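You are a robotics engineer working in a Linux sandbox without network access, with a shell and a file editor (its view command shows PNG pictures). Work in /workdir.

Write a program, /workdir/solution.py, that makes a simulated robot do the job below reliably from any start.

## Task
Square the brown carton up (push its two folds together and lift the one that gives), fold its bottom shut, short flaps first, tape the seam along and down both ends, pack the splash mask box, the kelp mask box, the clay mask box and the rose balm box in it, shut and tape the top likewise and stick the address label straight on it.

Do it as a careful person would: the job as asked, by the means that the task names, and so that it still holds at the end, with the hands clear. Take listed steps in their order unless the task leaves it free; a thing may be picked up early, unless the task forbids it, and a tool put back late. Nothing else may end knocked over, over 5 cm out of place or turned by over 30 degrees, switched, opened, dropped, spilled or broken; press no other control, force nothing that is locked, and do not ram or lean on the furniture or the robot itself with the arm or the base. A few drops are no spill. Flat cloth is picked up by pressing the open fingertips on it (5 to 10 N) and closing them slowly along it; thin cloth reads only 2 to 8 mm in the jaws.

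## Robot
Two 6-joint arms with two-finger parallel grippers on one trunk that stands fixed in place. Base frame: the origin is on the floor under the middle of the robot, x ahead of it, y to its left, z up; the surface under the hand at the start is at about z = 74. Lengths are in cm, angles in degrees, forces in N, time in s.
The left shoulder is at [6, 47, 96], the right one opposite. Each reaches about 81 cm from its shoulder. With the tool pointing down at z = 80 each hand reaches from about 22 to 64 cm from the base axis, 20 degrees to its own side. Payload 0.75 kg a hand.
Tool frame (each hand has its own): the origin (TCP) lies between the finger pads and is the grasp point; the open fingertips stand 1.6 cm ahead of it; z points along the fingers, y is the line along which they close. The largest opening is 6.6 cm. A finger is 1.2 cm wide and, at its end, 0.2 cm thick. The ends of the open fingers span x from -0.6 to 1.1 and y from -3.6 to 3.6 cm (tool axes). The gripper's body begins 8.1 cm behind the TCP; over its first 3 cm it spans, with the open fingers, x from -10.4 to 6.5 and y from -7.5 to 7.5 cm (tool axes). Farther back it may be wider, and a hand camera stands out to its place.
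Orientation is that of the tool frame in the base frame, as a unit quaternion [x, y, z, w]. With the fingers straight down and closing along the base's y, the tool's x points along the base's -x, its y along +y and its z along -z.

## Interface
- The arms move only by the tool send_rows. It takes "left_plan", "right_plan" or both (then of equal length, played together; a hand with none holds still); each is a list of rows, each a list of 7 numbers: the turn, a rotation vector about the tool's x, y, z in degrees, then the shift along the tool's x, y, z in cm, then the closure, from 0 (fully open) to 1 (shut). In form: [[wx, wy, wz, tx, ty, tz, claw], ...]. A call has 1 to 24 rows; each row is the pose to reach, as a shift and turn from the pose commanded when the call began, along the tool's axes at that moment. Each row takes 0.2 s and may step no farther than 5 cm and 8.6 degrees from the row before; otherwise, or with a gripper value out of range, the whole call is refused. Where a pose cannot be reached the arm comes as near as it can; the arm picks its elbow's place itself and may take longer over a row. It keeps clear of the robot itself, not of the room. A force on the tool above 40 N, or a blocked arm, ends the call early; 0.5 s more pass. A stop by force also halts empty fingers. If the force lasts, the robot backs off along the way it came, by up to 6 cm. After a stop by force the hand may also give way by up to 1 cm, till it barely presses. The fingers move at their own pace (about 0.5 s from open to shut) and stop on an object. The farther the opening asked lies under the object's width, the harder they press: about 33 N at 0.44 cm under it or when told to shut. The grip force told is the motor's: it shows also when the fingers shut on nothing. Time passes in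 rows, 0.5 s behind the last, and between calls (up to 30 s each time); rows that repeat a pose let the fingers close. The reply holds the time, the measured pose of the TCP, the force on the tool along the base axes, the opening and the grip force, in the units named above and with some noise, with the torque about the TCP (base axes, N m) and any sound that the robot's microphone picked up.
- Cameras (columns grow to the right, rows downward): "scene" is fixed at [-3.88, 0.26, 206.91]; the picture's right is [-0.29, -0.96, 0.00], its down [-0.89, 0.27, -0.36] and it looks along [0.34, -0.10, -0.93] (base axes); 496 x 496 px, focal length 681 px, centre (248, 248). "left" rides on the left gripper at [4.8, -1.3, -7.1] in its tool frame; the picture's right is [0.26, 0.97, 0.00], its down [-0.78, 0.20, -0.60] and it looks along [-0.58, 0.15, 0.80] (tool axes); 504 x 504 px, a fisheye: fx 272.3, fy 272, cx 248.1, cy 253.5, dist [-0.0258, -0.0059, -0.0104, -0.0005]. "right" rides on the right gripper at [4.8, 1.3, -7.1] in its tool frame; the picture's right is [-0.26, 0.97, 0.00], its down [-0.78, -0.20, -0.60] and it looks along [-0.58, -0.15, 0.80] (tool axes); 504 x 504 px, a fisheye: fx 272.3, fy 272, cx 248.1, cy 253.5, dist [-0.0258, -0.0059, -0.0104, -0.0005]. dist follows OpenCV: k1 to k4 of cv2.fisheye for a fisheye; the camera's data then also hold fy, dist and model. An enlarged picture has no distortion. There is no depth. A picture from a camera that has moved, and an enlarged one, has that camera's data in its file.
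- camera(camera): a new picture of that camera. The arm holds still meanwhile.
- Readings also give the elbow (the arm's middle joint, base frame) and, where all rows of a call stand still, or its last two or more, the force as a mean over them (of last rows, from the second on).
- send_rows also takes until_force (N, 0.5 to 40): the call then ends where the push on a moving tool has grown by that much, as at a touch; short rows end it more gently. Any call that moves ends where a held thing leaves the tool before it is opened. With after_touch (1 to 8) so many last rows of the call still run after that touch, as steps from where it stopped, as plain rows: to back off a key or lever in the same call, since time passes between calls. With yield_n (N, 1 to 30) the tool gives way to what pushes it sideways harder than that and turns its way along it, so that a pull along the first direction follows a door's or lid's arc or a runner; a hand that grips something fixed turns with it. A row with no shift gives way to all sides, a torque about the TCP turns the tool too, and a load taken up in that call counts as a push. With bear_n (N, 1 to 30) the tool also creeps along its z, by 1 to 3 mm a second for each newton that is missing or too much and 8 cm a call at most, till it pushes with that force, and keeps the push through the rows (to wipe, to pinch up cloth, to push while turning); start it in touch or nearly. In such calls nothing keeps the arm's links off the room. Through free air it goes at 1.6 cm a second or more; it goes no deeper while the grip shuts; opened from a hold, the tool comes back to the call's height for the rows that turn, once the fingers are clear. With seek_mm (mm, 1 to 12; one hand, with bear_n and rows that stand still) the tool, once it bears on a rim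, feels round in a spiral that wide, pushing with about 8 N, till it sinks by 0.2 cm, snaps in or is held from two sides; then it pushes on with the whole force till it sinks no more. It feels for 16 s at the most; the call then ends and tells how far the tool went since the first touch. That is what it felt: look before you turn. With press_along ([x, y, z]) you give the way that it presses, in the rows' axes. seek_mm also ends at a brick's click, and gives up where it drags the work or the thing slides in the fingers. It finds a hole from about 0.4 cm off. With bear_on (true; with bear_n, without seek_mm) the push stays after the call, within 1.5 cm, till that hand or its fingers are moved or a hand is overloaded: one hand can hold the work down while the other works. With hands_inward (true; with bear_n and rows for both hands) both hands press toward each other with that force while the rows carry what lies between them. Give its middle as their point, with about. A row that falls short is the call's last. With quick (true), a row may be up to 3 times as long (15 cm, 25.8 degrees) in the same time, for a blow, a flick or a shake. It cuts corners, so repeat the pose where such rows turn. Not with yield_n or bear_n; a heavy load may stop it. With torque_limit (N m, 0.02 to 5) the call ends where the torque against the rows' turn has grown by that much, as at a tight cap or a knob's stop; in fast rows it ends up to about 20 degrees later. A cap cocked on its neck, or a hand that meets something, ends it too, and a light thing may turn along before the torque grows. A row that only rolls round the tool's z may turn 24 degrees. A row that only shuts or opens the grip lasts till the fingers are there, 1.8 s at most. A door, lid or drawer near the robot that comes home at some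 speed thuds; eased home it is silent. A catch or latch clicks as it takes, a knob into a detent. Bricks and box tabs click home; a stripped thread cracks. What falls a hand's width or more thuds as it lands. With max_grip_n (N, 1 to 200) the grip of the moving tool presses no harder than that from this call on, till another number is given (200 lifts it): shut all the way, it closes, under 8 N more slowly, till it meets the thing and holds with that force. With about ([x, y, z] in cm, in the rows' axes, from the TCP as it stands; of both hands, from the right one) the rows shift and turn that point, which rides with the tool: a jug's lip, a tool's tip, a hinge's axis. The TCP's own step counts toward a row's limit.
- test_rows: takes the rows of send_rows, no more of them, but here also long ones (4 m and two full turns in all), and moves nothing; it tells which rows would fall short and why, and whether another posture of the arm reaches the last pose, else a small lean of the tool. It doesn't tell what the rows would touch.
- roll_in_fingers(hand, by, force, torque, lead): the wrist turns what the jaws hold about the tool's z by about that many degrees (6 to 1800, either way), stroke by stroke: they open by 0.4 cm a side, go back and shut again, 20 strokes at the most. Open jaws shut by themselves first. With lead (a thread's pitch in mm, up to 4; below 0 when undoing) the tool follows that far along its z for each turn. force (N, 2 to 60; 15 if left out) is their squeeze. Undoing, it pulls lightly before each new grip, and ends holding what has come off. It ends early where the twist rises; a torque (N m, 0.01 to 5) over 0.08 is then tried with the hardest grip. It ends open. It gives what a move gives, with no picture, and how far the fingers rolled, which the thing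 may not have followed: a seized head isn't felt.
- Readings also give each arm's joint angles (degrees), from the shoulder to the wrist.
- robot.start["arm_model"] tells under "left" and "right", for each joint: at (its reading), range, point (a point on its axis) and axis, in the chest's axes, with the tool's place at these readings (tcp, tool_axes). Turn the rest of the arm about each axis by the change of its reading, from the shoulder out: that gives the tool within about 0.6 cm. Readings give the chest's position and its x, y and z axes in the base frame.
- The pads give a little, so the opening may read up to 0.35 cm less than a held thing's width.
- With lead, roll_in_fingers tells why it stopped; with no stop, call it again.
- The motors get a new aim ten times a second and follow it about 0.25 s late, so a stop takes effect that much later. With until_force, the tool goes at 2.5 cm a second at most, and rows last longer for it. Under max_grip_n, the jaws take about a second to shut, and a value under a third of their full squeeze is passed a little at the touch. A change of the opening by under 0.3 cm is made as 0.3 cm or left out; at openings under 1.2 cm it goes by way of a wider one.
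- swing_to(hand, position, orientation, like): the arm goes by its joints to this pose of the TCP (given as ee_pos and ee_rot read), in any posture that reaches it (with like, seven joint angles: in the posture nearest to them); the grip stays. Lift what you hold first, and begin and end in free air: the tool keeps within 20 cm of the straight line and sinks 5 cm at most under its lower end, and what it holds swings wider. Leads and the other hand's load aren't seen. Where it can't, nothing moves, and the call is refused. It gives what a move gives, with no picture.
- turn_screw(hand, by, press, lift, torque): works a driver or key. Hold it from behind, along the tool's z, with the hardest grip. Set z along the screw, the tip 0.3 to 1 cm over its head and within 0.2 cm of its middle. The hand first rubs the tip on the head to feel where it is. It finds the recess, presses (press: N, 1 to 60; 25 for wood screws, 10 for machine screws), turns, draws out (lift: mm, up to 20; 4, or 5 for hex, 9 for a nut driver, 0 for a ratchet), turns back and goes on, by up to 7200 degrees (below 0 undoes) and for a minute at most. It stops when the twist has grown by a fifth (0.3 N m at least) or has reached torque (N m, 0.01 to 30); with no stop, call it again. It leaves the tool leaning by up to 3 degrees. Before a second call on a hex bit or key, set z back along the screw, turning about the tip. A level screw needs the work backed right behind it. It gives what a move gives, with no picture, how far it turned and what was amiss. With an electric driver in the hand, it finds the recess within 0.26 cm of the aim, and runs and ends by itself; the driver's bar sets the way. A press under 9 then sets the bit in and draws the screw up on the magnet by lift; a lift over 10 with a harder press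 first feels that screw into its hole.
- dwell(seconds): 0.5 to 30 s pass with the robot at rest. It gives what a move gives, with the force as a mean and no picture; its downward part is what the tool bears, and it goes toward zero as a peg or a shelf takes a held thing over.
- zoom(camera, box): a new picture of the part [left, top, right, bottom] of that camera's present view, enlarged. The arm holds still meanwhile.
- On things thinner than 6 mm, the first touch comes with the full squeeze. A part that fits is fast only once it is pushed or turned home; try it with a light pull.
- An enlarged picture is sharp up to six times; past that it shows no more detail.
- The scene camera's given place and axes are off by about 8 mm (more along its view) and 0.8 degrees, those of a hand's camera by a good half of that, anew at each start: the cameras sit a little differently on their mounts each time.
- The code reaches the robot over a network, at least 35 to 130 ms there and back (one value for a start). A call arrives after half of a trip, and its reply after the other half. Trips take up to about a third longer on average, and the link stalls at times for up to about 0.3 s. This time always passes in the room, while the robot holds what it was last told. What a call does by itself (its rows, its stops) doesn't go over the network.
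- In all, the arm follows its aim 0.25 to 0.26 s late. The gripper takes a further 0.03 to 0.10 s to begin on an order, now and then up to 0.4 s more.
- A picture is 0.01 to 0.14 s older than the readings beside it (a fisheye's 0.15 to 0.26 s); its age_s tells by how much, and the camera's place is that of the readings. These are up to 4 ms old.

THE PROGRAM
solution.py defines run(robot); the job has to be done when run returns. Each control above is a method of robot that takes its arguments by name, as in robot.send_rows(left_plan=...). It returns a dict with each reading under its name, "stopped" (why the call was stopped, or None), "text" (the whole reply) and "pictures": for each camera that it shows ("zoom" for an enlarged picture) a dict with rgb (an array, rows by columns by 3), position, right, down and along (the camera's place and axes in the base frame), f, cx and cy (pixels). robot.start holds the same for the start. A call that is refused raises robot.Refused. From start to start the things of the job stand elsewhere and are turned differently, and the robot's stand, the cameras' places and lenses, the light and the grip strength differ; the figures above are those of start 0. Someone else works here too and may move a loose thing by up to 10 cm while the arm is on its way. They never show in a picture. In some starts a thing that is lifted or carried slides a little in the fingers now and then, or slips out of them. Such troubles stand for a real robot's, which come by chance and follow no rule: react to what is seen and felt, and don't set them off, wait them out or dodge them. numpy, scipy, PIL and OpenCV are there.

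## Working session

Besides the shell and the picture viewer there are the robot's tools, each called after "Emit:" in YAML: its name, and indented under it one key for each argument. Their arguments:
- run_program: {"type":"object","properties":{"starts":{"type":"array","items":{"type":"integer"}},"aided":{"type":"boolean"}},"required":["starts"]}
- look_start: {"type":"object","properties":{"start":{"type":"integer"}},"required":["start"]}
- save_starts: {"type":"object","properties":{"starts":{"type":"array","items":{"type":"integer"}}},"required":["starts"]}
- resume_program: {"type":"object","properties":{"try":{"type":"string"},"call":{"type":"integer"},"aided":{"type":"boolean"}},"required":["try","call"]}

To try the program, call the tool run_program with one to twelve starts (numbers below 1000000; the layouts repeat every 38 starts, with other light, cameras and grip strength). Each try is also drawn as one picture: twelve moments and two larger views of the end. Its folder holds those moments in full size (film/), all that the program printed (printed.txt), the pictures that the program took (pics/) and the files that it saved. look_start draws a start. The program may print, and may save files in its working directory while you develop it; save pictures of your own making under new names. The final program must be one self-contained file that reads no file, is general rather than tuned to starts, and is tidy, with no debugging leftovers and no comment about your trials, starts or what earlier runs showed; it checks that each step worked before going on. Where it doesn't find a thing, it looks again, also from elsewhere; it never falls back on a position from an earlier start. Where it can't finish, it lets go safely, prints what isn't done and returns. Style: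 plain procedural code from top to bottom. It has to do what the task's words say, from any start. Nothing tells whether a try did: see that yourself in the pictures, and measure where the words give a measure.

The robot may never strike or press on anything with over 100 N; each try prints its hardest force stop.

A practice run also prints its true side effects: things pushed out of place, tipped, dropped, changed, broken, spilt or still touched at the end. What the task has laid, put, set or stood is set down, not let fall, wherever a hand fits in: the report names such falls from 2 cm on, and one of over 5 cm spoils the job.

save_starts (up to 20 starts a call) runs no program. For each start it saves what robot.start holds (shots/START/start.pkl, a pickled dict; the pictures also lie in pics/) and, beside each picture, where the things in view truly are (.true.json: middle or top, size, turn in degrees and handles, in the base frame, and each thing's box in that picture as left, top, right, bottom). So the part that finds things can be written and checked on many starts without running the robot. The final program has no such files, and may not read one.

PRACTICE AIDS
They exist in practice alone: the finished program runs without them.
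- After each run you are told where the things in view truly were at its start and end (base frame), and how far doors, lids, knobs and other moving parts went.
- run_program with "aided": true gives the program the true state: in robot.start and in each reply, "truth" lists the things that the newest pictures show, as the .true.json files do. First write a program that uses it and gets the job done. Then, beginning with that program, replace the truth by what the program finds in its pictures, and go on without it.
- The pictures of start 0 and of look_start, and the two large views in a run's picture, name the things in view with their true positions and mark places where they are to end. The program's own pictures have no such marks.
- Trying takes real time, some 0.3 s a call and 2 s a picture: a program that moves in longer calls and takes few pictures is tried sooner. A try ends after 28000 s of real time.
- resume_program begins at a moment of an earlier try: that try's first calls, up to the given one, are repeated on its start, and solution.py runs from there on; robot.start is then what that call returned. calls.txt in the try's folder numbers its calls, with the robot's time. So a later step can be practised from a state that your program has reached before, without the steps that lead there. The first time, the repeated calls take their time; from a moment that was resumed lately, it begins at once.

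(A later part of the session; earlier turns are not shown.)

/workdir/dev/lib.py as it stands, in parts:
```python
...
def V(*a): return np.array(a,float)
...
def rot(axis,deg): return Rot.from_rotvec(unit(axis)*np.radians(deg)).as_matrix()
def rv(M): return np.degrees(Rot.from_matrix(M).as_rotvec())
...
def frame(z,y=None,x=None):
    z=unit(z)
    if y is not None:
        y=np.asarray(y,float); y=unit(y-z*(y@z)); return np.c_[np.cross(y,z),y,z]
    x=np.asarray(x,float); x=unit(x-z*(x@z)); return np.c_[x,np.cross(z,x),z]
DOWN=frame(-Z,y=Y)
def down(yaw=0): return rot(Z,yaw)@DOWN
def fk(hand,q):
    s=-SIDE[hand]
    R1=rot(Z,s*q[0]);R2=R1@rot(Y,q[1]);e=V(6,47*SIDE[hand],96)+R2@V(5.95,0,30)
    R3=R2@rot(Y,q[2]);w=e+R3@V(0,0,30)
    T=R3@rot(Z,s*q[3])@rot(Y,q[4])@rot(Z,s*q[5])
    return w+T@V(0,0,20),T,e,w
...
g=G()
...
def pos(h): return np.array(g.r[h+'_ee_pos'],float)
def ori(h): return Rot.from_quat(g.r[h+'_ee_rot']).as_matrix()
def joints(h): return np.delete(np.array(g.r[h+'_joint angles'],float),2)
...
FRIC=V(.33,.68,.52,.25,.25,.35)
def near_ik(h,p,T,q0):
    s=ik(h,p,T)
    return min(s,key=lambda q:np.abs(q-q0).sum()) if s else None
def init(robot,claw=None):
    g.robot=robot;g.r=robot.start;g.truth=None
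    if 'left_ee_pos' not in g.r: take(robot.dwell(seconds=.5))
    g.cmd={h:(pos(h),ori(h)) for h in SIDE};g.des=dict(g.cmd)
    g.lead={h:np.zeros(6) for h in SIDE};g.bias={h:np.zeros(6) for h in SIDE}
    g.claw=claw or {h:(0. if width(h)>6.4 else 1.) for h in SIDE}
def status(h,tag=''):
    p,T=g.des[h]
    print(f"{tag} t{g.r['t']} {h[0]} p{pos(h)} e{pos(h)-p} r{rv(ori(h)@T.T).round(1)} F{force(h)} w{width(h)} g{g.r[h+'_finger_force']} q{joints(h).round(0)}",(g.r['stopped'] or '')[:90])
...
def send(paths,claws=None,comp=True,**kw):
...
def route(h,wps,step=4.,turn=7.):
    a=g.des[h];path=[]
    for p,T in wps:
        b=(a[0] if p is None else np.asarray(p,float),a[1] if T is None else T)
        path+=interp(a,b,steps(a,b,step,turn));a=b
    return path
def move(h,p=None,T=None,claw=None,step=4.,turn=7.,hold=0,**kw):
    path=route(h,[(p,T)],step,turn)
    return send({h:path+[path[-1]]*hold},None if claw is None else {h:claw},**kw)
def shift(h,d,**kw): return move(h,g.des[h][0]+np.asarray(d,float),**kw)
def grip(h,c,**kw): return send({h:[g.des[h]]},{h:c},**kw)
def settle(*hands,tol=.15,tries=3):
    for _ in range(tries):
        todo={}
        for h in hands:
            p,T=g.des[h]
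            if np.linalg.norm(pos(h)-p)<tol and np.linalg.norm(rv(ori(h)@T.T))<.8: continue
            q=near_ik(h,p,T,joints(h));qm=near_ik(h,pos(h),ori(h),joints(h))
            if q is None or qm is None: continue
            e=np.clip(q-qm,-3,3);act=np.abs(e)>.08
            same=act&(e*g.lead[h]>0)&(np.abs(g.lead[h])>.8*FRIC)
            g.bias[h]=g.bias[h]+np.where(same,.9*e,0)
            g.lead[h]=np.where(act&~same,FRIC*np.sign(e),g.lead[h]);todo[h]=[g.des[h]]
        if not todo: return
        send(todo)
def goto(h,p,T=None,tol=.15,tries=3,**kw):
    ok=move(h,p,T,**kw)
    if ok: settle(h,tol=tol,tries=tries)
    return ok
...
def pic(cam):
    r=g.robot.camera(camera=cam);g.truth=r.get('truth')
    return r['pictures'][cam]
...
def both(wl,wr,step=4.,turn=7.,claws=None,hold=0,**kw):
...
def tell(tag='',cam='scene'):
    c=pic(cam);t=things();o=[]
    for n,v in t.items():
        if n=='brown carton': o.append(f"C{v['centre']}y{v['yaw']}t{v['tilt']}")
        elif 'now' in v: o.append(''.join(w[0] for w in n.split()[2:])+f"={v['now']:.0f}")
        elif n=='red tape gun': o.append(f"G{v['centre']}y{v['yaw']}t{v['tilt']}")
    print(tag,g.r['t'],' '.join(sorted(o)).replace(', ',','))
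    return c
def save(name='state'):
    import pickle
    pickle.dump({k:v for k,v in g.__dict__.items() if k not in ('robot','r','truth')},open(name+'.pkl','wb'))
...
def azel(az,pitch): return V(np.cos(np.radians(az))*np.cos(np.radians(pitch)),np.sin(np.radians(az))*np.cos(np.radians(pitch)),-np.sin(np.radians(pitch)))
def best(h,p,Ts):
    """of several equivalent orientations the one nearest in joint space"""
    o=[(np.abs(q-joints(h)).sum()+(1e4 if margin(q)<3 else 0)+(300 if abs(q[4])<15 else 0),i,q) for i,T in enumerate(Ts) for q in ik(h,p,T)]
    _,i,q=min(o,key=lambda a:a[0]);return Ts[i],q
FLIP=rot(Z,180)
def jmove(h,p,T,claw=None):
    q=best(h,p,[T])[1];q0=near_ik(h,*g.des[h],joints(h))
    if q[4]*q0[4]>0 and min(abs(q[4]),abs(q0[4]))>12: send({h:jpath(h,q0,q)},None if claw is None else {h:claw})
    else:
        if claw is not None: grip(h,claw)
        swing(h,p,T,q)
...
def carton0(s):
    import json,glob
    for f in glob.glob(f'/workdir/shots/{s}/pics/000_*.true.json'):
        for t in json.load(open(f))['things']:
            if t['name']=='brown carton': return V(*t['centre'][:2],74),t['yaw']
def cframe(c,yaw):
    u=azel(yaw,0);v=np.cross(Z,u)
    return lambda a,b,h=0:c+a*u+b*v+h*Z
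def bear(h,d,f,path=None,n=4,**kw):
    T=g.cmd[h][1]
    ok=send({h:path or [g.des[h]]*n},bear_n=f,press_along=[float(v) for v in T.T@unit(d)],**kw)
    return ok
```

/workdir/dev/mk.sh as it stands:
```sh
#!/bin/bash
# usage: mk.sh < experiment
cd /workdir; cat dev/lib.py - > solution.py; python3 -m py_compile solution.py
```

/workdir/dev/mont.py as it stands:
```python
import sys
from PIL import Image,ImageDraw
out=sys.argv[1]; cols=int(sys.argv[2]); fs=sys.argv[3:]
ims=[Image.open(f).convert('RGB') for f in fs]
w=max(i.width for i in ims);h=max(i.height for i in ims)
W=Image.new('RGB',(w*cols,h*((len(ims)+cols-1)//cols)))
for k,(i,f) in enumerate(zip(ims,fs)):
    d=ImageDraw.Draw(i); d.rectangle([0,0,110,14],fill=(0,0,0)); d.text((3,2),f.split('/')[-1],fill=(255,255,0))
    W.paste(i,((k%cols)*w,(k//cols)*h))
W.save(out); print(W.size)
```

Emit:
run_program:
  starts: [24]
  aided: true

```text
start 24: the program ran to its end; ended at 39 s after 39 calls; force stops 0; side effects: order carton left bottom is still touched; picture: runs/025_start24/film.png
truly, at the start (base frame, cm): brown carton middle [46.2, -3.3, 74.2], turned -90.0 degrees; splash mask box middle [47.6, 17.2, 76.3], turned 78.0 degrees; brown carton inside top [41.2, -3.3, 81.8], turned -90.0 degrees; kelp mask box middle [65.0, 14.0, 75.8], turned 129.0 degrees; clay mask box middle [46.6, 33.3, 76.3], turned -170.0 degrees; rose balm box middle [32.3, 23.3, 75.6], turned 86.0 degrees; address label middle [57.7, 27.8, 81.5], turned -90.0 degrees; brown carton front bottom flap middle [36.8, -3.3, 74.2], turned to 0.0 degrees (shut 90.0, open 0.0); brown carton back bottom flap middle [36.8, -18.2, 75.1], turned to 0.0 degrees (shut 90.0, open 0.0); brown carton left bottom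 flap middle [37.2, 0.3, 74.8], turned to 0.0 degrees (shut 90.0, open 0.0); brown carton back wall middle [46.2, -18.2, 75.1], turned to 178.0 degrees (shut 90.0, open 0.0); brown carton left wall middle [46.2, 0.3, 74.8], turned to 2.0 degrees (shut 90.0, open 0.0); label feeder middle [60.3, 27.7, 77.7], turned -90.0 degrees; small pink bowl middle [38.2, 51.7, 75.8], turned -90.0 degrees; brown carton front top flap middle [55.6, -3.3, 74.2], turned to 0.0 degrees (shut 90.0, open 0.0); brown carton left top flap middle [55.2, 0.3, 74.8], turned to 0.0 degrees (shut 90.0, open 0.0)
truly, at the end (base frame, cm): splash mask box middle [47.6, 17.2, 76.3], turned 78.0 degrees; brown carton inside top [41.3, -3.3, 81.8], turned -90.0 degrees; kelp mask box middle [65.0, 14.0, 75.8], turned 129.0 degrees; clay mask box middle [46.6, 33.3, 76.3], turned -170.0 degrees; rose balm box middle [32.3, 23.3, 75.6], turned 86.0 degrees; address label middle [57.7, 27.8, 81.5], turned -90.0 degrees; brown carton front bottom flap middle [36.9, -3.3, 74.2], turned to -0.1 degrees (shut 90.0, open 0.0); brown carton left bottom flap middle [37.3, 0.2, 74.8], turned to 0.6 degrees (shut 90.0, open 0.0); brown carton back bottom flap middle [36.9, -18.3, 75.1], turned to 0.0 degrees (shut 90.0, open 0.0); brown carton left wall middle [46.2, 0.2, 74.8], turned to 2.0 degrees (shut 90.0, open 0.0); brown carton back wall middle [46.3, -18.3, 75.1], turned to 178.0 degrees (shut 90.0, open 0.0); brown carton back top flap middle [55.6, -18.3, 75.1], turned to 0.0 degrees (shut 90.0, open 0.0); brown carton front top flap middle [55.6, -3.3, 74.2], turned to 0.0 degrees (shut 90.0, open 0.0); brown carton left top flap middle [55.2, 0.2, 74.8], turned to 0.0 degrees (shut 90.0, open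 0.0); red tape gun middle [48.6, -44.4, 76.9], turned 10.0 degrees; carton leaflet middle [82.1, -10.7, 87.3], turned -90.0 degrees
truly, parts that move: brown carton front bottom flap turns from 90 (shut) to 0 (open) degrees: 0 at the start, -0.1 to 0 on the way, -0.1 at the end; brown carton back bottom flap turns from 90 (shut) to 0 (open) degrees: 0 at the start, 0 to 0 on the way, 0 at the end; brown carton left bottom flap turns from 90 (shut) to 0 (open) degrees: 0 at the start, 0 to 0.6 on the way, 0.6 at the end; brown carton back wall turns from 90 (shut) to 0 (open) degrees: 178 at the start, 178 to 178 on the way, 178 at the end; brown carton left wall turns from 90 (shut) to 0 (open) degrees: 2 at the start, 2 to 2 on the way, 2 at the end; brown carton front top flap turns from 90 (shut) to 0 (open) degrees: 0 at the start, 0 to 0 on the way, 0 at the end; brown carton left top flap turns from 90 (shut) to 0 (open) degrees: 0 at the start, 0 to 0 on the way, 0 at the end; brown carton back top flap turns from 90 (shut) to 0 (open) degrees: 0 at the start, 0 to 0 on the way, 0 at the end
 1.8 7.2] w0.0 g22.8 q[ 74.  58.  61. -44.  62.  19.] 
 18.3 C[46.2,-3.2,74.2]y-90.0t0 G[48.6,-44.4,76.9]y10.0t0 bbf=0 btf=0 bw=178 fbf=-0 ftf=0 lbf=0 ltf=0 lw=2
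pin t20.6 l p[33.42 -4.6  76.54] e[ 0.08 -0.05  0.24] r[-0.1 -0.4  0. ] F[-2.3  6.6 13.4] w0.0 g23.3 q[ 74.  58.  61. -44.  61.  19.] 
rel 0.9900000000000091
 20.6 C[46.2,-3.3,74.2]y-90.0t0 G[48.6,-44.4,76.9]y10.0t0 bbf=0 btf=0 bw=178 fbf=-0 ftf=0 lbf=1 ltf=0 lw=2
 t26.1 r p[ 43.13 -31.23  75.98] e[-0.07 -0.05 -0.07] r[-0.   0.1  0. ] F[-0.3  0.4 -1.2] w0.0 g23.9 q[ 11.  31. 114.  42.  38. -23.] 
 t28.4 r p[ 43.67 -30.15  76.35] e[0.47 1.03 0.3 ] r[-0.2 -0.8 -0.6] F[-0.5 -4.9 -0.4] w0.0 g23.5 q[ 13.  31. 113.  42.  37. -21.] 
 28.4 G[48.6,-44.4,76.9]y10.0t0 bbf=0 btf=0 bw=178 fbf=-0 ftf=0 lbf=1 ltf=0 lw=2
 t29.9 r p[ 42.97 -28.85  78.08] e[-0.23  2.1  -0.04] r[0.1 0.6 0.3] F[ 0.  -0.2 -1.4] w0.0 g23.6 q[ 15.  29. 112.  40.  40. -17.] 
 t29.9 l p[33.45 -4.65 76.54] e[ 0.11 -0.1   0.24] r[-0.1 -0.5  0. ] F[-2.7  4.8 12.8] w0.0 g22.9 q[ 74.  58.  60. -44.  61.  19.] 
 29.9 G[48.6,-44.4,76.9]y10.0t0 bbf=0 btf=0 bw=178 fbf=-0 ftf=0 lbf=1 ltf=0 lw=2
 t31.8 r p[ 43.02 -26.59  80.5 ] e[-0.18  3.69 -0.12] r[-0.2  0.8  0.3] F[-1.1 -0.1 -2.4] w0.0 g23.9 q[ 18.  26. 110.  37.  42. -10.] 
 t31.8 l p[33.46 -4.65 76.55] e[ 0.12 -0.1   0.25] r[-0.1 -0.5  0. ] F[-1.9  2.9 12.9] w0.0 g22.5 q[ 74.  58.  60. -44.  61.  19.] 
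 31.8 G[48.6,-44.4,76.9]y10.0t0 bbf=0 btf=0 bw=178 fbf=-0 ftf=0 lbf=1 ltf=0 lw=2
 t33.7 r p[ 43.02 -23.94  82.83] e[-0.18  5.24 -0.15] r[0.1 0.6 0.6] F[ 0.6 -0.6 -1.2] w0.0 g23.4 q[ 21.  24. 108.  35.  45.  -3.] 
 t33.7 l p[33.47 -4.64 76.54] e[ 0.13 -0.09  0.24] r[-0.1 -0.5  0. ] F[-1.6  3.  12.9] w0.0 g23.3 q[ 74.  58.  60. -44.  61.  19.] 
 33.7 G[48.6,-44.4,76.9]y10.0t0 bbf=0 btf=0 bw=178 fbf=-0 ftf=0 lbf=1 ltf=0 lw=2
 t36.0 r p[ 42.98 -19.33  85.82] e[-0.22  7.48 -0.24] r[0.4 0.8 0.4] F[ 0.1  0.8 -1.7] w0.0 g23.8 q[ 27.  23. 102.  32.  48.   7.] 
 t36.0 l p[33.47 -4.64 76.54] e[ 0.13 -0.09  0.24] r[-0.1 -0.5  0. ] F[-1.6  2.  12.8] w0.0 g22.8 q[ 74.  58.  60. -44.  61.  19.] 
 36.0 G[48.6,-44.4,76.9]y10.0t0 bbf=0 btf=0 bw=178 fbf=-0 ftf=0 lbf=1 ltf=0 lw=2
 t38.5 r p[ 43.   -13.89  88.98] e[-0.2   9.84  0.55] r[ 0.5 -0.1  0.8] F[-1.5 -1.5  0.9] w0.0 g23.6 q[33. 24. 93. 28. 52. 17.] 
 t38.5 l p[33.47 -4.65 76.54] e[ 0.13 -0.1   0.24] r[-0.1 -0.5  0. ] F[-2.4  3.6 12.5] w0.0 g23.0 q[ 74.  58.  60. -44.  61.  19.] 
 38.5 G[48.6,-44.4,76.9]y10.0t0 bbf=0 btf=0 bw=178 fbf=-0 ftf=0 lbf=1 ltf=0 lw=2
```

```bash
cd /workdir; r=$(ls -d runs/* | sort | tail -1); python3 dev/mont.py view/a.png 3 $(ls $r/pics/*_left.png | tail -5) $(ls $r/pics/*_scene.png | tail -1)
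```

```text
(1512, 1008)
```

View /workdir/view/a.png

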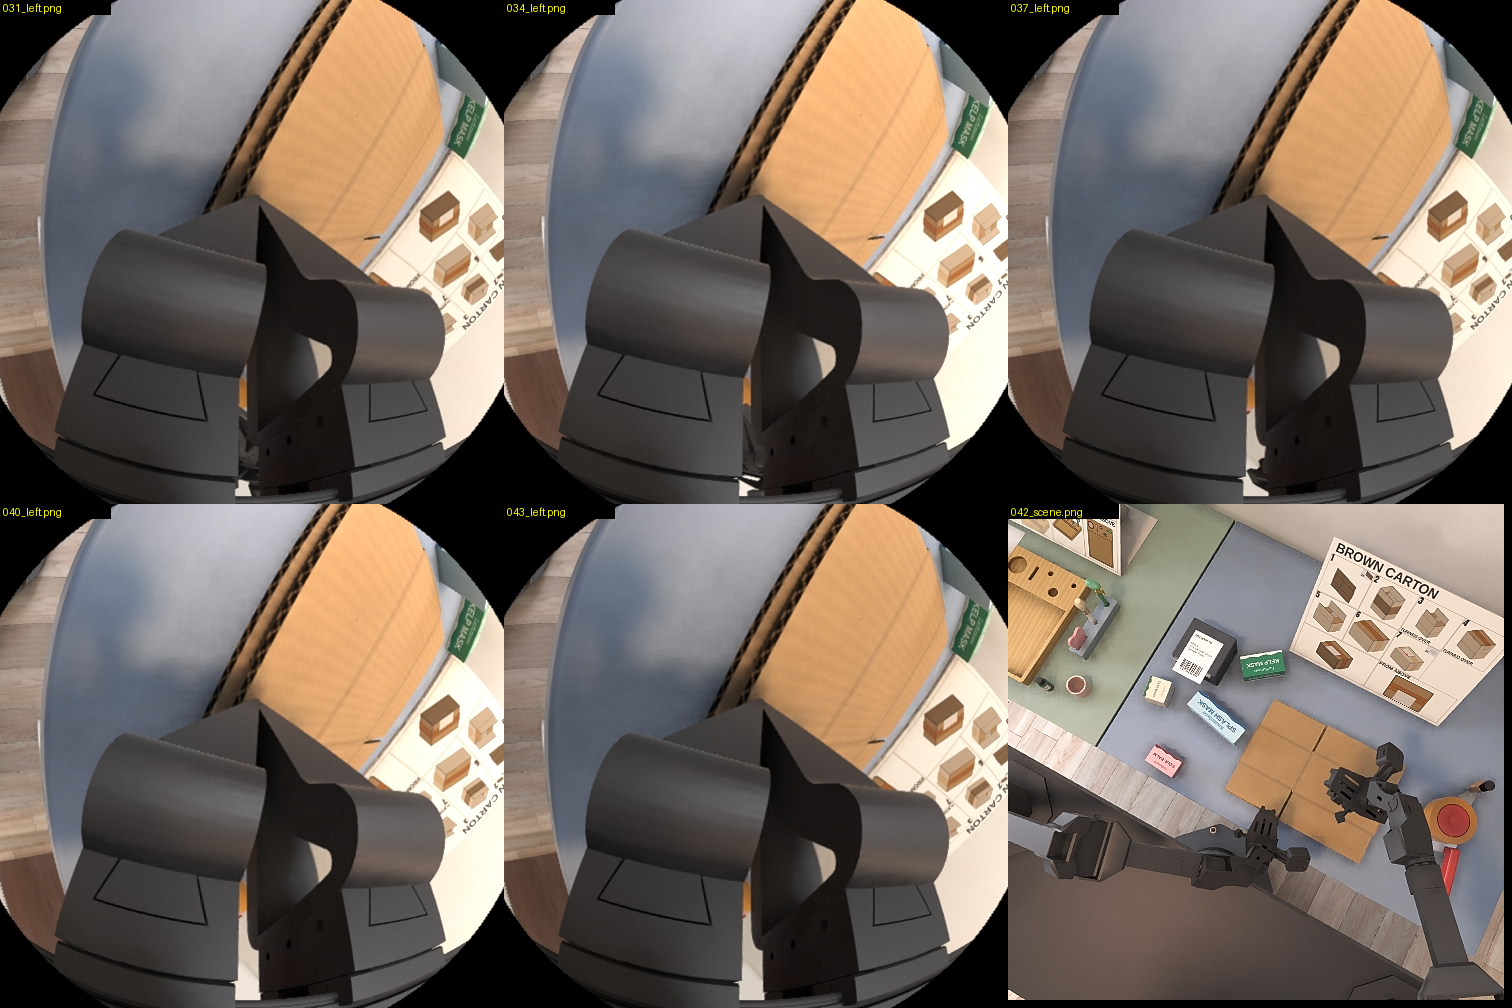

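```bash
cd /workdir; head -10 runs/025_start24/printed.txt | cut -c1-260
```

```text
[ 77.28  42.88  78.89 -54.96  52.81  10.13] [ 0.17  0.98 -0.  ]
 t3.7 l p[39.72  4.35 84.91] e[0. 0. 0.] r[ 4.7 -3.2 -1. ] F[ 2.6 -2.3 -2.1] w0.0 g23.2 q[ 65.  40.  82. -49.  58.  13.] stopped in row 15 (left hand): the arm was blocked (hand on the other arm); the commanded 
 t7.8 l p[29.93 -4.75 76.71] e[ 0.09 -0.2   0.08] r[-0.3 -0.3 -0.1] F[ 1.3 -4.7 -1.8] w0.0 g22.6 q[ 78.  56.  64. -44.  62.  23.] 
touch t10.1 l p[30.25 -4.78 75.55] e[0. 0. 0.] r[-0.5 -0.9  0.1] F[-0.1  0.5  1.2] w0.0 g23.0 q[ 77.  58.  64. -45.  61.  24.] stopped in row 6 (left hand): the force on the tool changed by as much as was asked; the c
table tip z 74.41862915010152
 t13.6 l p[29.94 -4.51 76.39] e[0.1  0.04 0.04] r[0.2 0.1 0.4] F[ 1.  -5.  -1.6] w0.0 g23.0 q[ 77.  57.  64. -43.  62.  22.] 
 t18.3 l p[33.42 -4.55 76.54] e[ 0.08 -0.    0.24] r[ 0.1 -0.3  0.1] F[0.9 1.8 7.2] w0.0 g22.8 q[ 74.  58.  61. -44.  62.  19.] 
 18.3 C[46.2,-3.2,74.2]y-90.0t0 G[48.6,-44.4,76.9]y10.0t0 bbf=0 btf=0 bw=178 fbf=-0 ftf=0 lbf=0 ltf=0 lw=2
pin t20.6 l p[33.42 -4.6  76.54] e[ 0.08 -0.05  0.24] r[-0.1 -0.4  0. ] F[-2.3  6.6 13.4] w0.0 g23.3 q[ 74.  58.  61. -44.  61.  19.] 
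rel 0.9900000000000091
```

```bash
cd /workdir; python3 - <<'E'
s=open('/workdir/dev/lib.py').read()
a=s.index('def settle(');b=s.index('def goto(')
s=s[:a]+'''def sync(h):
    q=near_ik(h,pos(h),ori(h),joints(h))
    g.cmd[h]=(pos(h),ori(h)) if q is None else fk(h,q+g.lead[h])[:2]
    return q
def settle(*hands,tol=.15,tries=3):
    for _ in range(tries):
        todo={}
        for h in hands:
            p,T=g.des[h]
            if np.linalg.norm(pos(h)-p)<tol and np.linalg.norm(rv(ori(h)@T.T))<.8: continue
            q=near_ik(h,p,T,joints(h));qm=sync(h)
            if q is None or qm is None: continue
            g.lead[h]=np.where(np.abs(q-qm)>.08,FRIC*np.sign(q-qm),g.lead[h]);todo[h]=[g.des[h]]
        if not todo: return
        send(todo)
def here(h):
    sync(h);g.des[h]=(pos(h),g.des[h][1])
'''+s[b:]
s+='''PARK={'left':(V(30,28,104),down(0)),'right':(V(30,-34,104),down(0))}
def park():
    both([(V(*pos('left')[:2],max(104,pos('left')[2])),None),PARK['left']],[(V(*pos('right')[:2],max(104,pos('right')[2])),None),PARK['right']])
'''
open('/workdir/dev/lib.py','w').write(s)
E
dev/mk.sh <<'E'
def run(robot):
    init(robot);park()
    c,yaw=carton0(24);P=cframe(c,yaw)
    z=azel(-10,45);T=frame(z,y=-Z)
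    p=P(1.2,-15.2)
    TL,q=best('left',p+V(0,0,10),[T,T@FLIP]);print(q,TL[:,0])
    off=TL@V(.25,0,1.6)
    jmove('left',p-off+V(0,0,10),TL,claw=1)
    goto('left',p-off+V(0,0,1.2));status('left')
    bear('left',-Z,5,n=8);status('left','touch');z0=pos('left')[2];print('table tip z',z0+off[2])
    here('left');shift('left',V(0,0,2),step=1)
    goto('left',V(*(p-off)[:2],z0+.65),step=.5,tol=.08);status('left')
    move('left',V(*(P(1.2,-11.7)-off)[:2],z0+.65),step=.5);status('left');tell()
    bear('left',-Z,12,n=8,bear_on=True);status('left','pin');print('rel',pos('left')[2]-z0);tell();pic('left')
    TR=rot(X,25)@down(0)
    tip=lambda p:np.asarray(p)-TR[:,2]*1.6
    move('right',tip(P(28,-3,16)),TR,claw=1);goto('right',tip(P(27.2,-3,.4)));status('right')
    bear('right',Y,6,n=8);status('right');tell()
    p0=g.des['right'][0]
    for a in (10,20,30,45,60):
        r=np.radians(a)
        bear('right',Y,4,route('right',[(p0+V(0,14.9*(1-np.cos(r)),14.9*(np.sin(r)-.035)),None)],.6));status('right');tell();pic('left')
    save()
E
```

```text
(no output)
```

Emit:
run_program:
  starts: [24]
  aided: true

```text
start 24: the program ran to its end; ended at 38 s after 37 calls; force stops 0; side effects: none; picture: runs/026_start24/film.png
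truly, at the start (base frame, cm): brown carton middle [46.2, -3.3, 74.2], turned -90.0 degrees; splash mask box middle [47.6, 17.2, 76.3], turned 78.0 degrees; brown carton inside top [41.2, -3.3, 81.8], turned -90.0 degrees; kelp mask box middle [65.0, 14.0, 75.8], turned 129.0 degrees; clay mask box middle [46.6, 33.3, 76.3], turned -170.0 degrees; rose balm box middle [32.3, 23.3, 75.6], turned 86.0 degrees; address label middle [57.7, 27.8, 81.5], turned -90.0 degrees; brown carton front bottom flap middle [36.8, -3.3, 74.2], turned to 0.0 degrees (shut 90.0, open 0.0); brown carton back bottom flap middle [36.8, -18.2, 75.1], turned to 0.0 degrees (shut 90.0, open 0.0); brown carton left bottom flap middle [37.2, 0.3, 74.8], turned to 0.0 degrees (shut 90.0, open 0.0); brown carton back wall middle [46.2, -18.2, 75.1], turned to 178.0 degrees (shut 90.0, open 0.0); brown carton left wall middle [46.2, 0.3, 74.8], turned to 2.0 degrees (shut 90.0, open 0.0); label feeder middle [60.3, 27.7, 77.7], turned -90.0 degrees; small pink bowl middle [38.2, 51.7, 75.8], turned -90.0 degrees; brown carton front top flap middle [55.6, -3.3, 74.2], turned to 0.0 degrees (shut 90.0, open 0.0); brown carton left top flap middle [55.2, 0.3, 74.8], turned to 0.0 degrees (shut 90.0, open 0.0)
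truly, at the end (base frame, cm): brown carton middle [46.6, -1.8, 74.2], turned -93.0 degrees; splash mask box middle [47.6, 17.2, 76.3], turned 78.0 degrees; brown carton inside top [41.7, -1.6, 81.8], turned -93.0 degrees; kelp mask box middle [65.0, 14.0, 75.8], turned 129.0 degrees; clay mask box middle [46.6, 33.3, 76.3], turned -170.0 degrees; rose balm box middle [32.3, 23.3, 75.6], turned 86.0 degrees; address label middle [57.7, 27.8, 81.5], turned -90.0 degrees; brown carton front bottom flap middle [37.3, -1.4, 74.2], turned to 0.0 degrees (shut 90.0, open 0.0); brown carton left bottom flap middle [37.8, 2.1, 74.8], turned to 0.0 degrees (shut 90.0, open 0.0); brown carton back bottom flap middle [36.5, -16.3, 75.1], turned to 0.0 degrees (shut 90.0, open 0.0); brown carton back wall middle [45.9, -16.8, 75.1], turned to 178.0 degrees (shut 90.0, open 0.0); brown carton left wall middle [46.8, 1.7, 74.8], turned to 2.0 degrees (shut 90.0, open 0.0); brown carton back top flap middle [55.3, -17.3, 75.1], turned to 0.0 degrees (shut 90.0, open 0.0); brown carton front top flap middle [56.0, -2.3, 74.2], turned to 0.0 degrees (shut 90.0, open 0.0); brown carton left top flap middle [55.8, 1.2, 74.8], turned to 0.0 degrees (shut 90.0, open 0.0); red tape gun middle [48.6, -44.4, 76.9], turned 10.0 degrees
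truly, parts that move: brown carton front bottom flap turns from 90 (shut) to 0 (open) degrees: 0 at the start, 0 to 0 on the way, 0 at the end; brown carton back bottom flap turns from 90 (shut) to 0 (open) degrees: 0 at the start, 0 to 0 on the way, 0 at the end; brown carton left bottom flap turns from 90 (shut) to 0 (open) degrees: 0 at the start, 0 to 0 on the way, 0 at the end; brown carton back wall turns from 90 (shut) to 0 (open) degrees: 178 at the start, 178 to 178 on the way, 178 at the end; brown carton left wall turns from 90 (shut) to 0 (open) degrees: 2 at the start, 2 to 2 on the way, 2 at the end; brown carton front top flap turns from 90 (shut) to 0 (open) degrees: 0 at the start, 0 to 0 on the way, 0 at the end; brown carton left top flap turns from 90 (shut) to 0 (open) degrees: 0 at the start, 0 to 0 on the way, 0 at the end; brown carton back top flap turns from 90 (shut) to 0 (open) degrees: 0 at the start, 0 to 0 on the way, 0 at the end
.28  42.88  78.89 -54.96  52.81  10.13] [ 0.17  0.98 -0.  ]
 t9.6 l p[30.19 -4.48 82.36] e[0.35 0.07 6.03] r[ 0.1 -1.2  0.1] F[ 1.7 -0.7  8. ] w0.0 g23.0 q[ 78.  45.  80. -58.  53.  14.] 
touch t11.8 l p[30.21 -4.46 82.35] e[0.37 0.09 6.02] r[ 0.2 -1.1  0.2] F[ 1.8 -1.2  5. ] w0.0 g22.7 q[ 78.  45.  80. -58.  53.  14.] 
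table tip z 81.21862915010152
 t17.0 l p[29.74 -4.47 82.79] e[-0.1   0.08 -0.21] r[ 0.1  0.  -0.3] F[ 1.1 -3.5 -0.6] w0.0 g22.9 q[ 79.  44.  80. -56.  53.  12.] 
 t19.0 l p[33.34 -4.39 82.94] e[-0.    0.16 -0.06] r[0.2 0.1 0.1] F[-0.9  4.5  0.5] w0.0 g23.1 q[ 75.  45.  77. -56.  51.   9.] 
 19.0 C[46.2,-3.3,74.2]y-90.0t0 G[48.6,-44.4,76.9]y10.0t0 bbf=0 btf=0 bw=178 fbf=0 ftf=0 lbf=0 ltf=0 lw=2
pin t21.4 l p[33.3  -4.46 78.84] e[-0.04  0.09 -4.16] r[ 0.4  0.2 -0.3] F[0.  2.3 1.9] w0.0 g23.4 q[ 75.  50.  77. -58.  48.  13.] 
rel -3.509999999999991
 21.4 C[46.2,-3.3,74.2]y-90.0t0 G[48.6,-44.4,76.9]y10.0t0 bbf=0 btf=0 bw=178 fbf=0 ftf=0 lbf=0 ltf=0 lw=2
 t25.5 r p[ 43.3  -31.2   75.87] e[ 0.1  -0.02  0.02] r[-0.4 -0.1 -0.2] F[ 1.7  0.8 -1.5] w0.0 g23.7 q[ 11.  31. 114.  42.  38. -23.] 
 t27.8 r p[ 43.35 -29.32  76.1 ] e[0.15 1.86 0.25] r[-0.6 -0.4 -0.7] F[-0.6  0.1 -0.2] w0.0 g23.0 q[ 14.  31. 113.  42.  37. -19.] 
 27.8 G[48.6,-44.4,76.9]y10.0t0 bbf=0 btf=0 bw=178 fbf=0 ftf=0 lbf=0 ltf=0 lw=2
 t29.4 r p[ 42.74 -27.44  77.6 ] e[-0.46  3.51 -0.32] r[-0.6  0.8 -0.1] F[-0.5  0.4 -1.5] w0.0 g23.9 q[ 17.  29. 112.  39.  39. -14.] 
 29.4 G[48.6,-44.4,76.9]y10.0t0 bbf=0 btf=0 bw=178 fbf=0 ftf=0 lbf=0 ltf=0 lw=2
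 t31.2 r p[ 43.26 -25.21  80.41] e[ 0.06  5.07 -0.01] r[-0.4 -0.1 -0. ] F[-0.4 -0.4 -1.6] w0.0 g23.2 q[ 20.  27. 109.  36.  41.  -7.] 
 31.2 C[46.6,-1.8,74.2]y-93.0t0 G[48.6,-44.4,76.9]y10.0t0 bbf=0 btf=0 bw=178 fbf=0 ftf=0 lbf=0 ltf=0 lw=2
 t33.1 r p[ 43.25 -22.69  82.58] e[ 0.05  6.49 -0.2 ] r[-0.6  0.2  0. ] F[-0.2 -0.1 -0.4] w0.0 g23.2 q[ 23.  25. 106.  34.  44.  -0.] 
 33.1 C[46.6,-1.8,74.2]y-93.0t0 G[48.6,-44.4,76.9]y10.0t0 bbf=0 btf=0 bw=178 fbf=0 ftf=0 lbf=0 ltf=0 lw=2
 t35.4 r p[ 43.26 -18.31  85.58] e[ 0.06  8.5  -0.28] r[-0.9  0.1  0. ] F[ 0.2 -0.8 -2.1] w0.0 g23.2 q[ 29.  24. 100.  29.  47.  10.] 
 35.4 C[46.6,-1.8,74.2]y-93.0t0 G[48.6,-44.4,76.9]y10.0t0 bbf=0 btf=0 bw=178 fbf=0 ftf=0 lbf=0 ltf=0 lw=2
 t37.7 r p[ 43.45 -13.05  88.96] e[ 0.25 10.68  0.73] r[-0.5 -1.1  0. ] F[-2.7 -1.6  0. ] w0.0 g23.8 q[35. 26. 91. 25. 51. 20.] 
 37.7 C[46.6,-1.8,74.2]y-93.0t0 G[48.6,-44.4,76.9]y10.0t0 bbf=0 btf=0 bw=178 fbf=0 ftf=0 lbf=0 ltf=0 lw=2
```

```bash
cd /workdir; r=$(ls -d runs/* | sort | tail -1); python3 dev/mont.py view/a.png 3 $(ls $r/pics/*_left.png | tail -2) $(ls $r/pics/*_scene.png | tail -1)
```

```text
(1512, 504)
```

View /workdir/view/a.png

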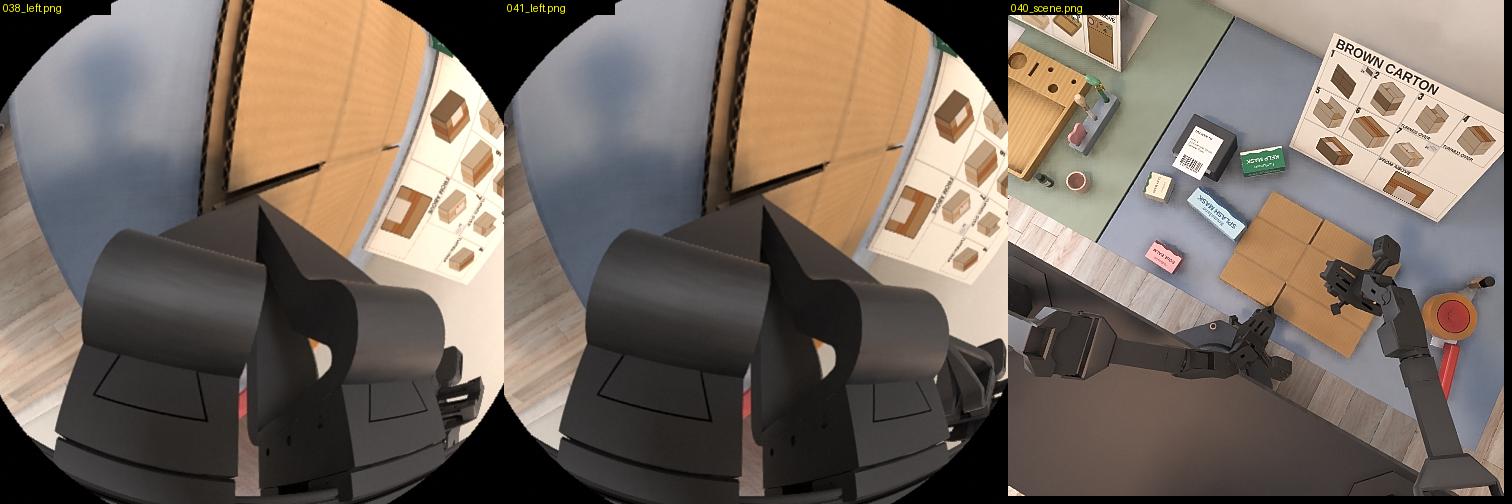

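```bash
cd /workdir; head -3 runs/026_start24/printed.txt | cut -c1-260; head -9 runs/026_start24/calls.txt; python3 - <<'E'
s=open('/workdir/dev/lib.py').read()
s=s.replace('''    g.r=r
    return r''','''    g.r=r
    odd={k:v for k,v in r.items() if k not in ('text','pictures','truth','t') and v is not None and not any(w in k for w in ('ee_','force','torque','width','joint','elbow','chest','still press'))}
    if odd: print('  !',r['t'],str(odd)[:400])
    return r''')
open('/workdir/dev/lib.py','w').write(s)
E
dev/mk.sh <<'E'
def run(robot):
    init(robot);park()
    c,yaw=carton0(24);P=cframe(c,yaw)
    z=azel(-10,45);T=frame(z,y=-Z)
    p=P(1.2,-15.2)
    TL,q=best('left',p+V(0,0,10),[T,T@FLIP]);print(q,TL[:,0])
    off=TL@V(.25,0,1.6)
    jmove('left',p-off+V(0,0,10),TL,claw=1);status('left')
    for h in (8,6,4,2):
        move('left',p-off+V(0,0,h));status('left')
    print(g.r['text']);pic('scene');pic('right');pic('left')
E
```

```text
[ 77.28  42.88  78.89 -54.96  52.81  10.13] [ 0.17  0.98 -0.  ]
 t9.6 l p[30.19 -4.48 82.36] e[0.35 0.07 6.03] r[ 0.1 -1.2  0.1] F[ 1.7 -0.7  8. ] w0.0 g23.0 q[ 78.  45.  80. -58.  53.  14.] 
touch t11.8 l p[30.21 -4.46 82.35] e[0.37 0.09 6.02] r[ 0.2 -1.1  0.2] F[ 1.8 -1.2  5. ] w0.0 g22.7 q[ 78.  45.  80. -58.  53.  14.] 
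1 2.4 s send_rows
2 6.0 s send_rows
3 7.1 s send_rows
4 7.9 s send_rows
5 8.7 s send_rows
6 9.6 s send_rows
7 11.8 s send_rows
8 12.9 s send_rows
9 14.1 s send_rows
```

Emit:
run_program:
  starts: [24]
  aided: true

```text
start 24: the program ran to its end; ended at 10 s after 9 calls; force stops 0; side effects: none; picture: runs/027_start24/film.png
truly, at the start (base frame, cm): brown carton middle [46.2, -3.3, 74.2], turned -90.0 degrees; splash mask box middle [47.6, 17.2, 76.3], turned 78.0 degrees; brown carton inside top [41.2, -3.3, 81.8], turned -90.0 degrees; kelp mask box middle [65.0, 14.0, 75.8], turned 129.0 degrees; clay mask box middle [46.6, 33.3, 76.3], turned -170.0 degrees; rose balm box middle [32.3, 23.3, 75.6], turned 86.0 degrees; address label middle [57.7, 27.8, 81.5], turned -90.0 degrees; brown carton front bottom flap middle [36.8, -3.3, 74.2], turned to 0.0 degrees (shut 90.0, open 0.0); brown carton back bottom flap middle [36.8, -18.2, 75.1], turned to 0.0 degrees (shut 90.0, open 0.0); brown carton left bottom flap middle [37.2, 0.3, 74.8], turned to 0.0 degrees (shut 90.0, open 0.0); brown carton back wall middle [46.2, -18.2, 75.1], turned to 178.0 degrees (shut 90.0, open 0.0); brown carton left wall middle [46.2, 0.3, 74.8], turned to 2.0 degrees (shut 90.0, open 0.0); label feeder middle [60.3, 27.7, 77.7], turned -90.0 degrees; small pink bowl middle [38.2, 51.7, 75.8], turned -90.0 degrees; brown carton front top flap middle [55.6, -3.3, 74.2], turned to 0.0 degrees (shut 90.0, open 0.0); brown carton left top flap middle [55.2, 0.3, 74.8], turned to 0.0 degrees (shut 90.0, open 0.0)
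truly, at the end (base frame, cm): brown carton middle [46.2, -3.3, 74.2], turned -90.0 degrees; splash mask box middle [47.6, 17.2, 76.3], turned 78.0 degrees; brown carton inside top [41.2, -3.3, 81.8], turned -90.0 degrees; kelp mask box middle [65.0, 14.0, 75.8], turned 129.0 degrees; clay mask box middle [46.6, 33.3, 76.3], turned -170.0 degrees; rose balm box middle [32.3, 23.3, 75.6], turned 86.0 degrees; address label middle [57.7, 27.8, 81.5], turned -90.0 degrees; brown carton front bottom flap middle [36.8, -3.3, 74.2], turned to 0.0 degrees (shut 90.0, open 0.0); brown carton left bottom flap middle [37.2, 0.3, 74.8], turned to 0.0 degrees (shut 90.0, open 0.0); brown carton back bottom flap middle [36.8, -18.2, 75.1], turned to 0.0 degrees (shut 90.0, open 0.0); brown carton left wall middle [46.2, 0.3, 74.8], turned to 2.0 degrees (shut 90.0, open 0.0); brown carton back wall middle [46.2, -18.2, 75.1], turned to 178.0 degrees (shut 90.0, open 0.0); brown carton left top flap middle [55.2, 0.3, 74.8], turned to 0.0 degrees (shut 90.0, open 0.0); brown carton front top flap middle [55.6, -3.3, 74.2], turned to 0.0 degrees (shut 90.0, open 0.0); brown carton back top flap middle [55.6, -18.2, 75.1], turned to 0.0 degrees (shut 90.0, open 0.0); red tape gun middle [48.6, -44.4, 76.9], turned 10.0 degrees
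truly, parts that move: brown carton front bottom flap turns from 90 (shut) to 0 (open) degrees: 0 at the start, 0 to 0 on the way, 0 at the end; brown carton back bottom flap turns from 90 (shut) to 0 (open) degrees: 0 at the start, 0 to 0 on the way, 0 at the end; brown carton left bottom flap turns from 90 (shut) to 0 (open) degrees: 0 at the start, 0 to 0 on the way, 0 at the end; brown carton back wall turns from 90 (shut) to 0 (open) degrees: 178 at the start, 178 to 178 on the way, 178 at the end; brown carton left wall turns from 90 (shut) to 0 (open) degrees: 2 at the start, 2 to 2 on the way, 2 at the end; brown carton front top flap turns from 90 (shut) to 0 (open) degrees: 0 at the start, 0 to 0 on the way, 0 at the end; brown carton left top flap turns from 90 (shut) to 0 (open) degrees: 0 at the start, 0 to 0 on the way, 0 at the end; brown carton back top flap turns from 90 (shut) to 0 (open) degrees: 0 at the start, 0 to 0 on the way, 0 at the end
[ 77.28  42.88  78.89 -54.96  52.81  10.13] [ 0.17  0.98 -0.  ]
 t6.2 l p[29.84 -4.25 84.52] e[-0.    0.3  -0.61] r[ 1.1 -0.6 -0.2] F[-0.7  3.2  0.6] w0.0 g23.2 q[ 79.  42.  80. -55.  55.  10.] 
 t7.0 l p[29.91 -4.4  82.6 ] e[ 0.07  0.15 -0.53] r[ 1.  -0.9 -0.3] F[ 0.1 -0.4  2.2] w0.0 g22.9 q[ 79.  44.  80. -57.  53.  12.] 
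  ! 7.8 {'left hand out of reach, approached as far as the arm can': "row 1 (row 1: the arm would meet the robot's body; short by 1.3 cm and 0.0 degrees)"}
 t7.8 l p[30.15 -4.47 82.42] e[0.31 0.08 1.29] r[ 0.4 -1.2 -0.1] F[1.5 1.4 7.9] w0.0 g23.0 q[ 78.  45.  80. -58.  53.  14.] 
  ! 8.6 {'left hand out of reach, approached as far as the arm can': "row 1 (row 1: the arm would meet the robot's body; short by 1.7 cm and 1.0 degrees)"}
 t8.6 l p[30.16 -4.47 82.4 ] e[0.32 0.08 3.27] r[ 0.4 -1.2 -0.1] F[1.1 0.3 6.8] w0.0 g23.2 q[ 78.  45.  80. -58.  53.  14.] 
  ! 9.4 {'left hand out of reach, approached as far as the arm can': "row 1 (row 1: the arm would meet the robot's body; short by 1.9 cm and 0.0 degrees)"}
 t9.4 l p[30.16 -4.47 82.4 ] e[0.32 0.08 5.27] r[ 0.4 -1.2 -0.1] F[1.2 0.  7.8] w0.0 g22.9 q[ 78.  45.  80. -58.  53.  14.] 
t: 9.4
left_ee_pos: [30.16, -4.47, 82.4]
left_ee_rot: [0.707, 0.589, 0.255, 0.297]
left_contact_force: [1.2, 0.0, 7.8]
left_torque: [0.09, 0.9, -0.06]
left_width: 0.0
left_finger_force: 22.9
left_joint angles: [78.5, 44.7, 0.0, 79.7, -57.6, 52.8, 13.7]
left_elbow: [11.0, 22.19, 113.18]
left hand out of reach, approached as far as the arm can: row 1 (row 1: the arm would meet the robot's body; short by 1.9 cm and 0.0 degrees)
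right_ee_pos: [29.76, -34.1, 103.99]
right_ee_rot: [0.001, 1.0, 0.008, 0.0]
right_contact_force: [1.2, 1.3, 0.6]
right_torque: [-0.02, -0.03, -0.02]
right_width: 6.59
right_finger_force: 0.1
right_joint angles: [27.9, -16.9, 0.0, 111.6, 0.8, 84.9, 27.8]
right_elbow: [3.3, -48.38, 126.4]
left joints allow a turn about the tool's z of: [30.0, -160.0]
chest position: [0.01, 0.01, 95.98]
chest axes: [[1.0, 0.0, 0.0], [0.0, 1.0, 0.0], [0.0, 0.0, 1.0]]
```

```bash
cd /workdir; dev/mk.sh <<'E'
def run(robot):
    init(robot);park()
    c,yaw=carton0(24);P=cframe(c,yaw)
    z=azel(-12,46);T=frame(z,y=-Z)
    p=P(1.2,-14)
    TL,q=best('left',p+V(0,0,10),[T,T@FLIP])
    off=TL@V(.25,0,1.6)
    jmove('left',p-off+V(2,0,10),TL,claw=1);move('left',p-off+V(2,0,3))
    goto('left',p-off+V(0,0,1.4));status('left')
    bear('left',-Z,5,n=8);status('left','touch');z0=pos('left')[2];print('table tip z',z0+off[2])
    here('left');shift('left',V(0,0,2),step=1)
    goto('left',V(*(p-off)[:2],z0+.65),step=.5,tol=.08);status('left')
    move('left',V(*(P(1.2,-11.7)-off)[:2],z0+.65),step=.5);status('left');tell()
    bear('left',-Z,12,n=8,bear_on=True);status('left','pin');print('rel',pos('left')[2]-z0);tell();pic('left')
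    TR=rot(X,25)@down(0)
    tip=lambda p:np.asarray(p)-TR[:,2]*1.6
    move('right',tip(P(28,-3,16)),TR,claw=1);goto('right',tip(P(27.2,-3,.4)));status('right')
    bear('right',Y,6,n=8);status('right');tell()
    p0=g.des['right'][0]
    for a in (10,20,30,45,60):
        r=np.radians(a)
        bear('right',Y,4,route('right',[(p0+V(0,14.9*(1-np.cos(r)),14.9*(np.sin(r)-.035)),None)],.6));status('right');tell();pic('left')
    save()
E
```

```text
(no output)
```

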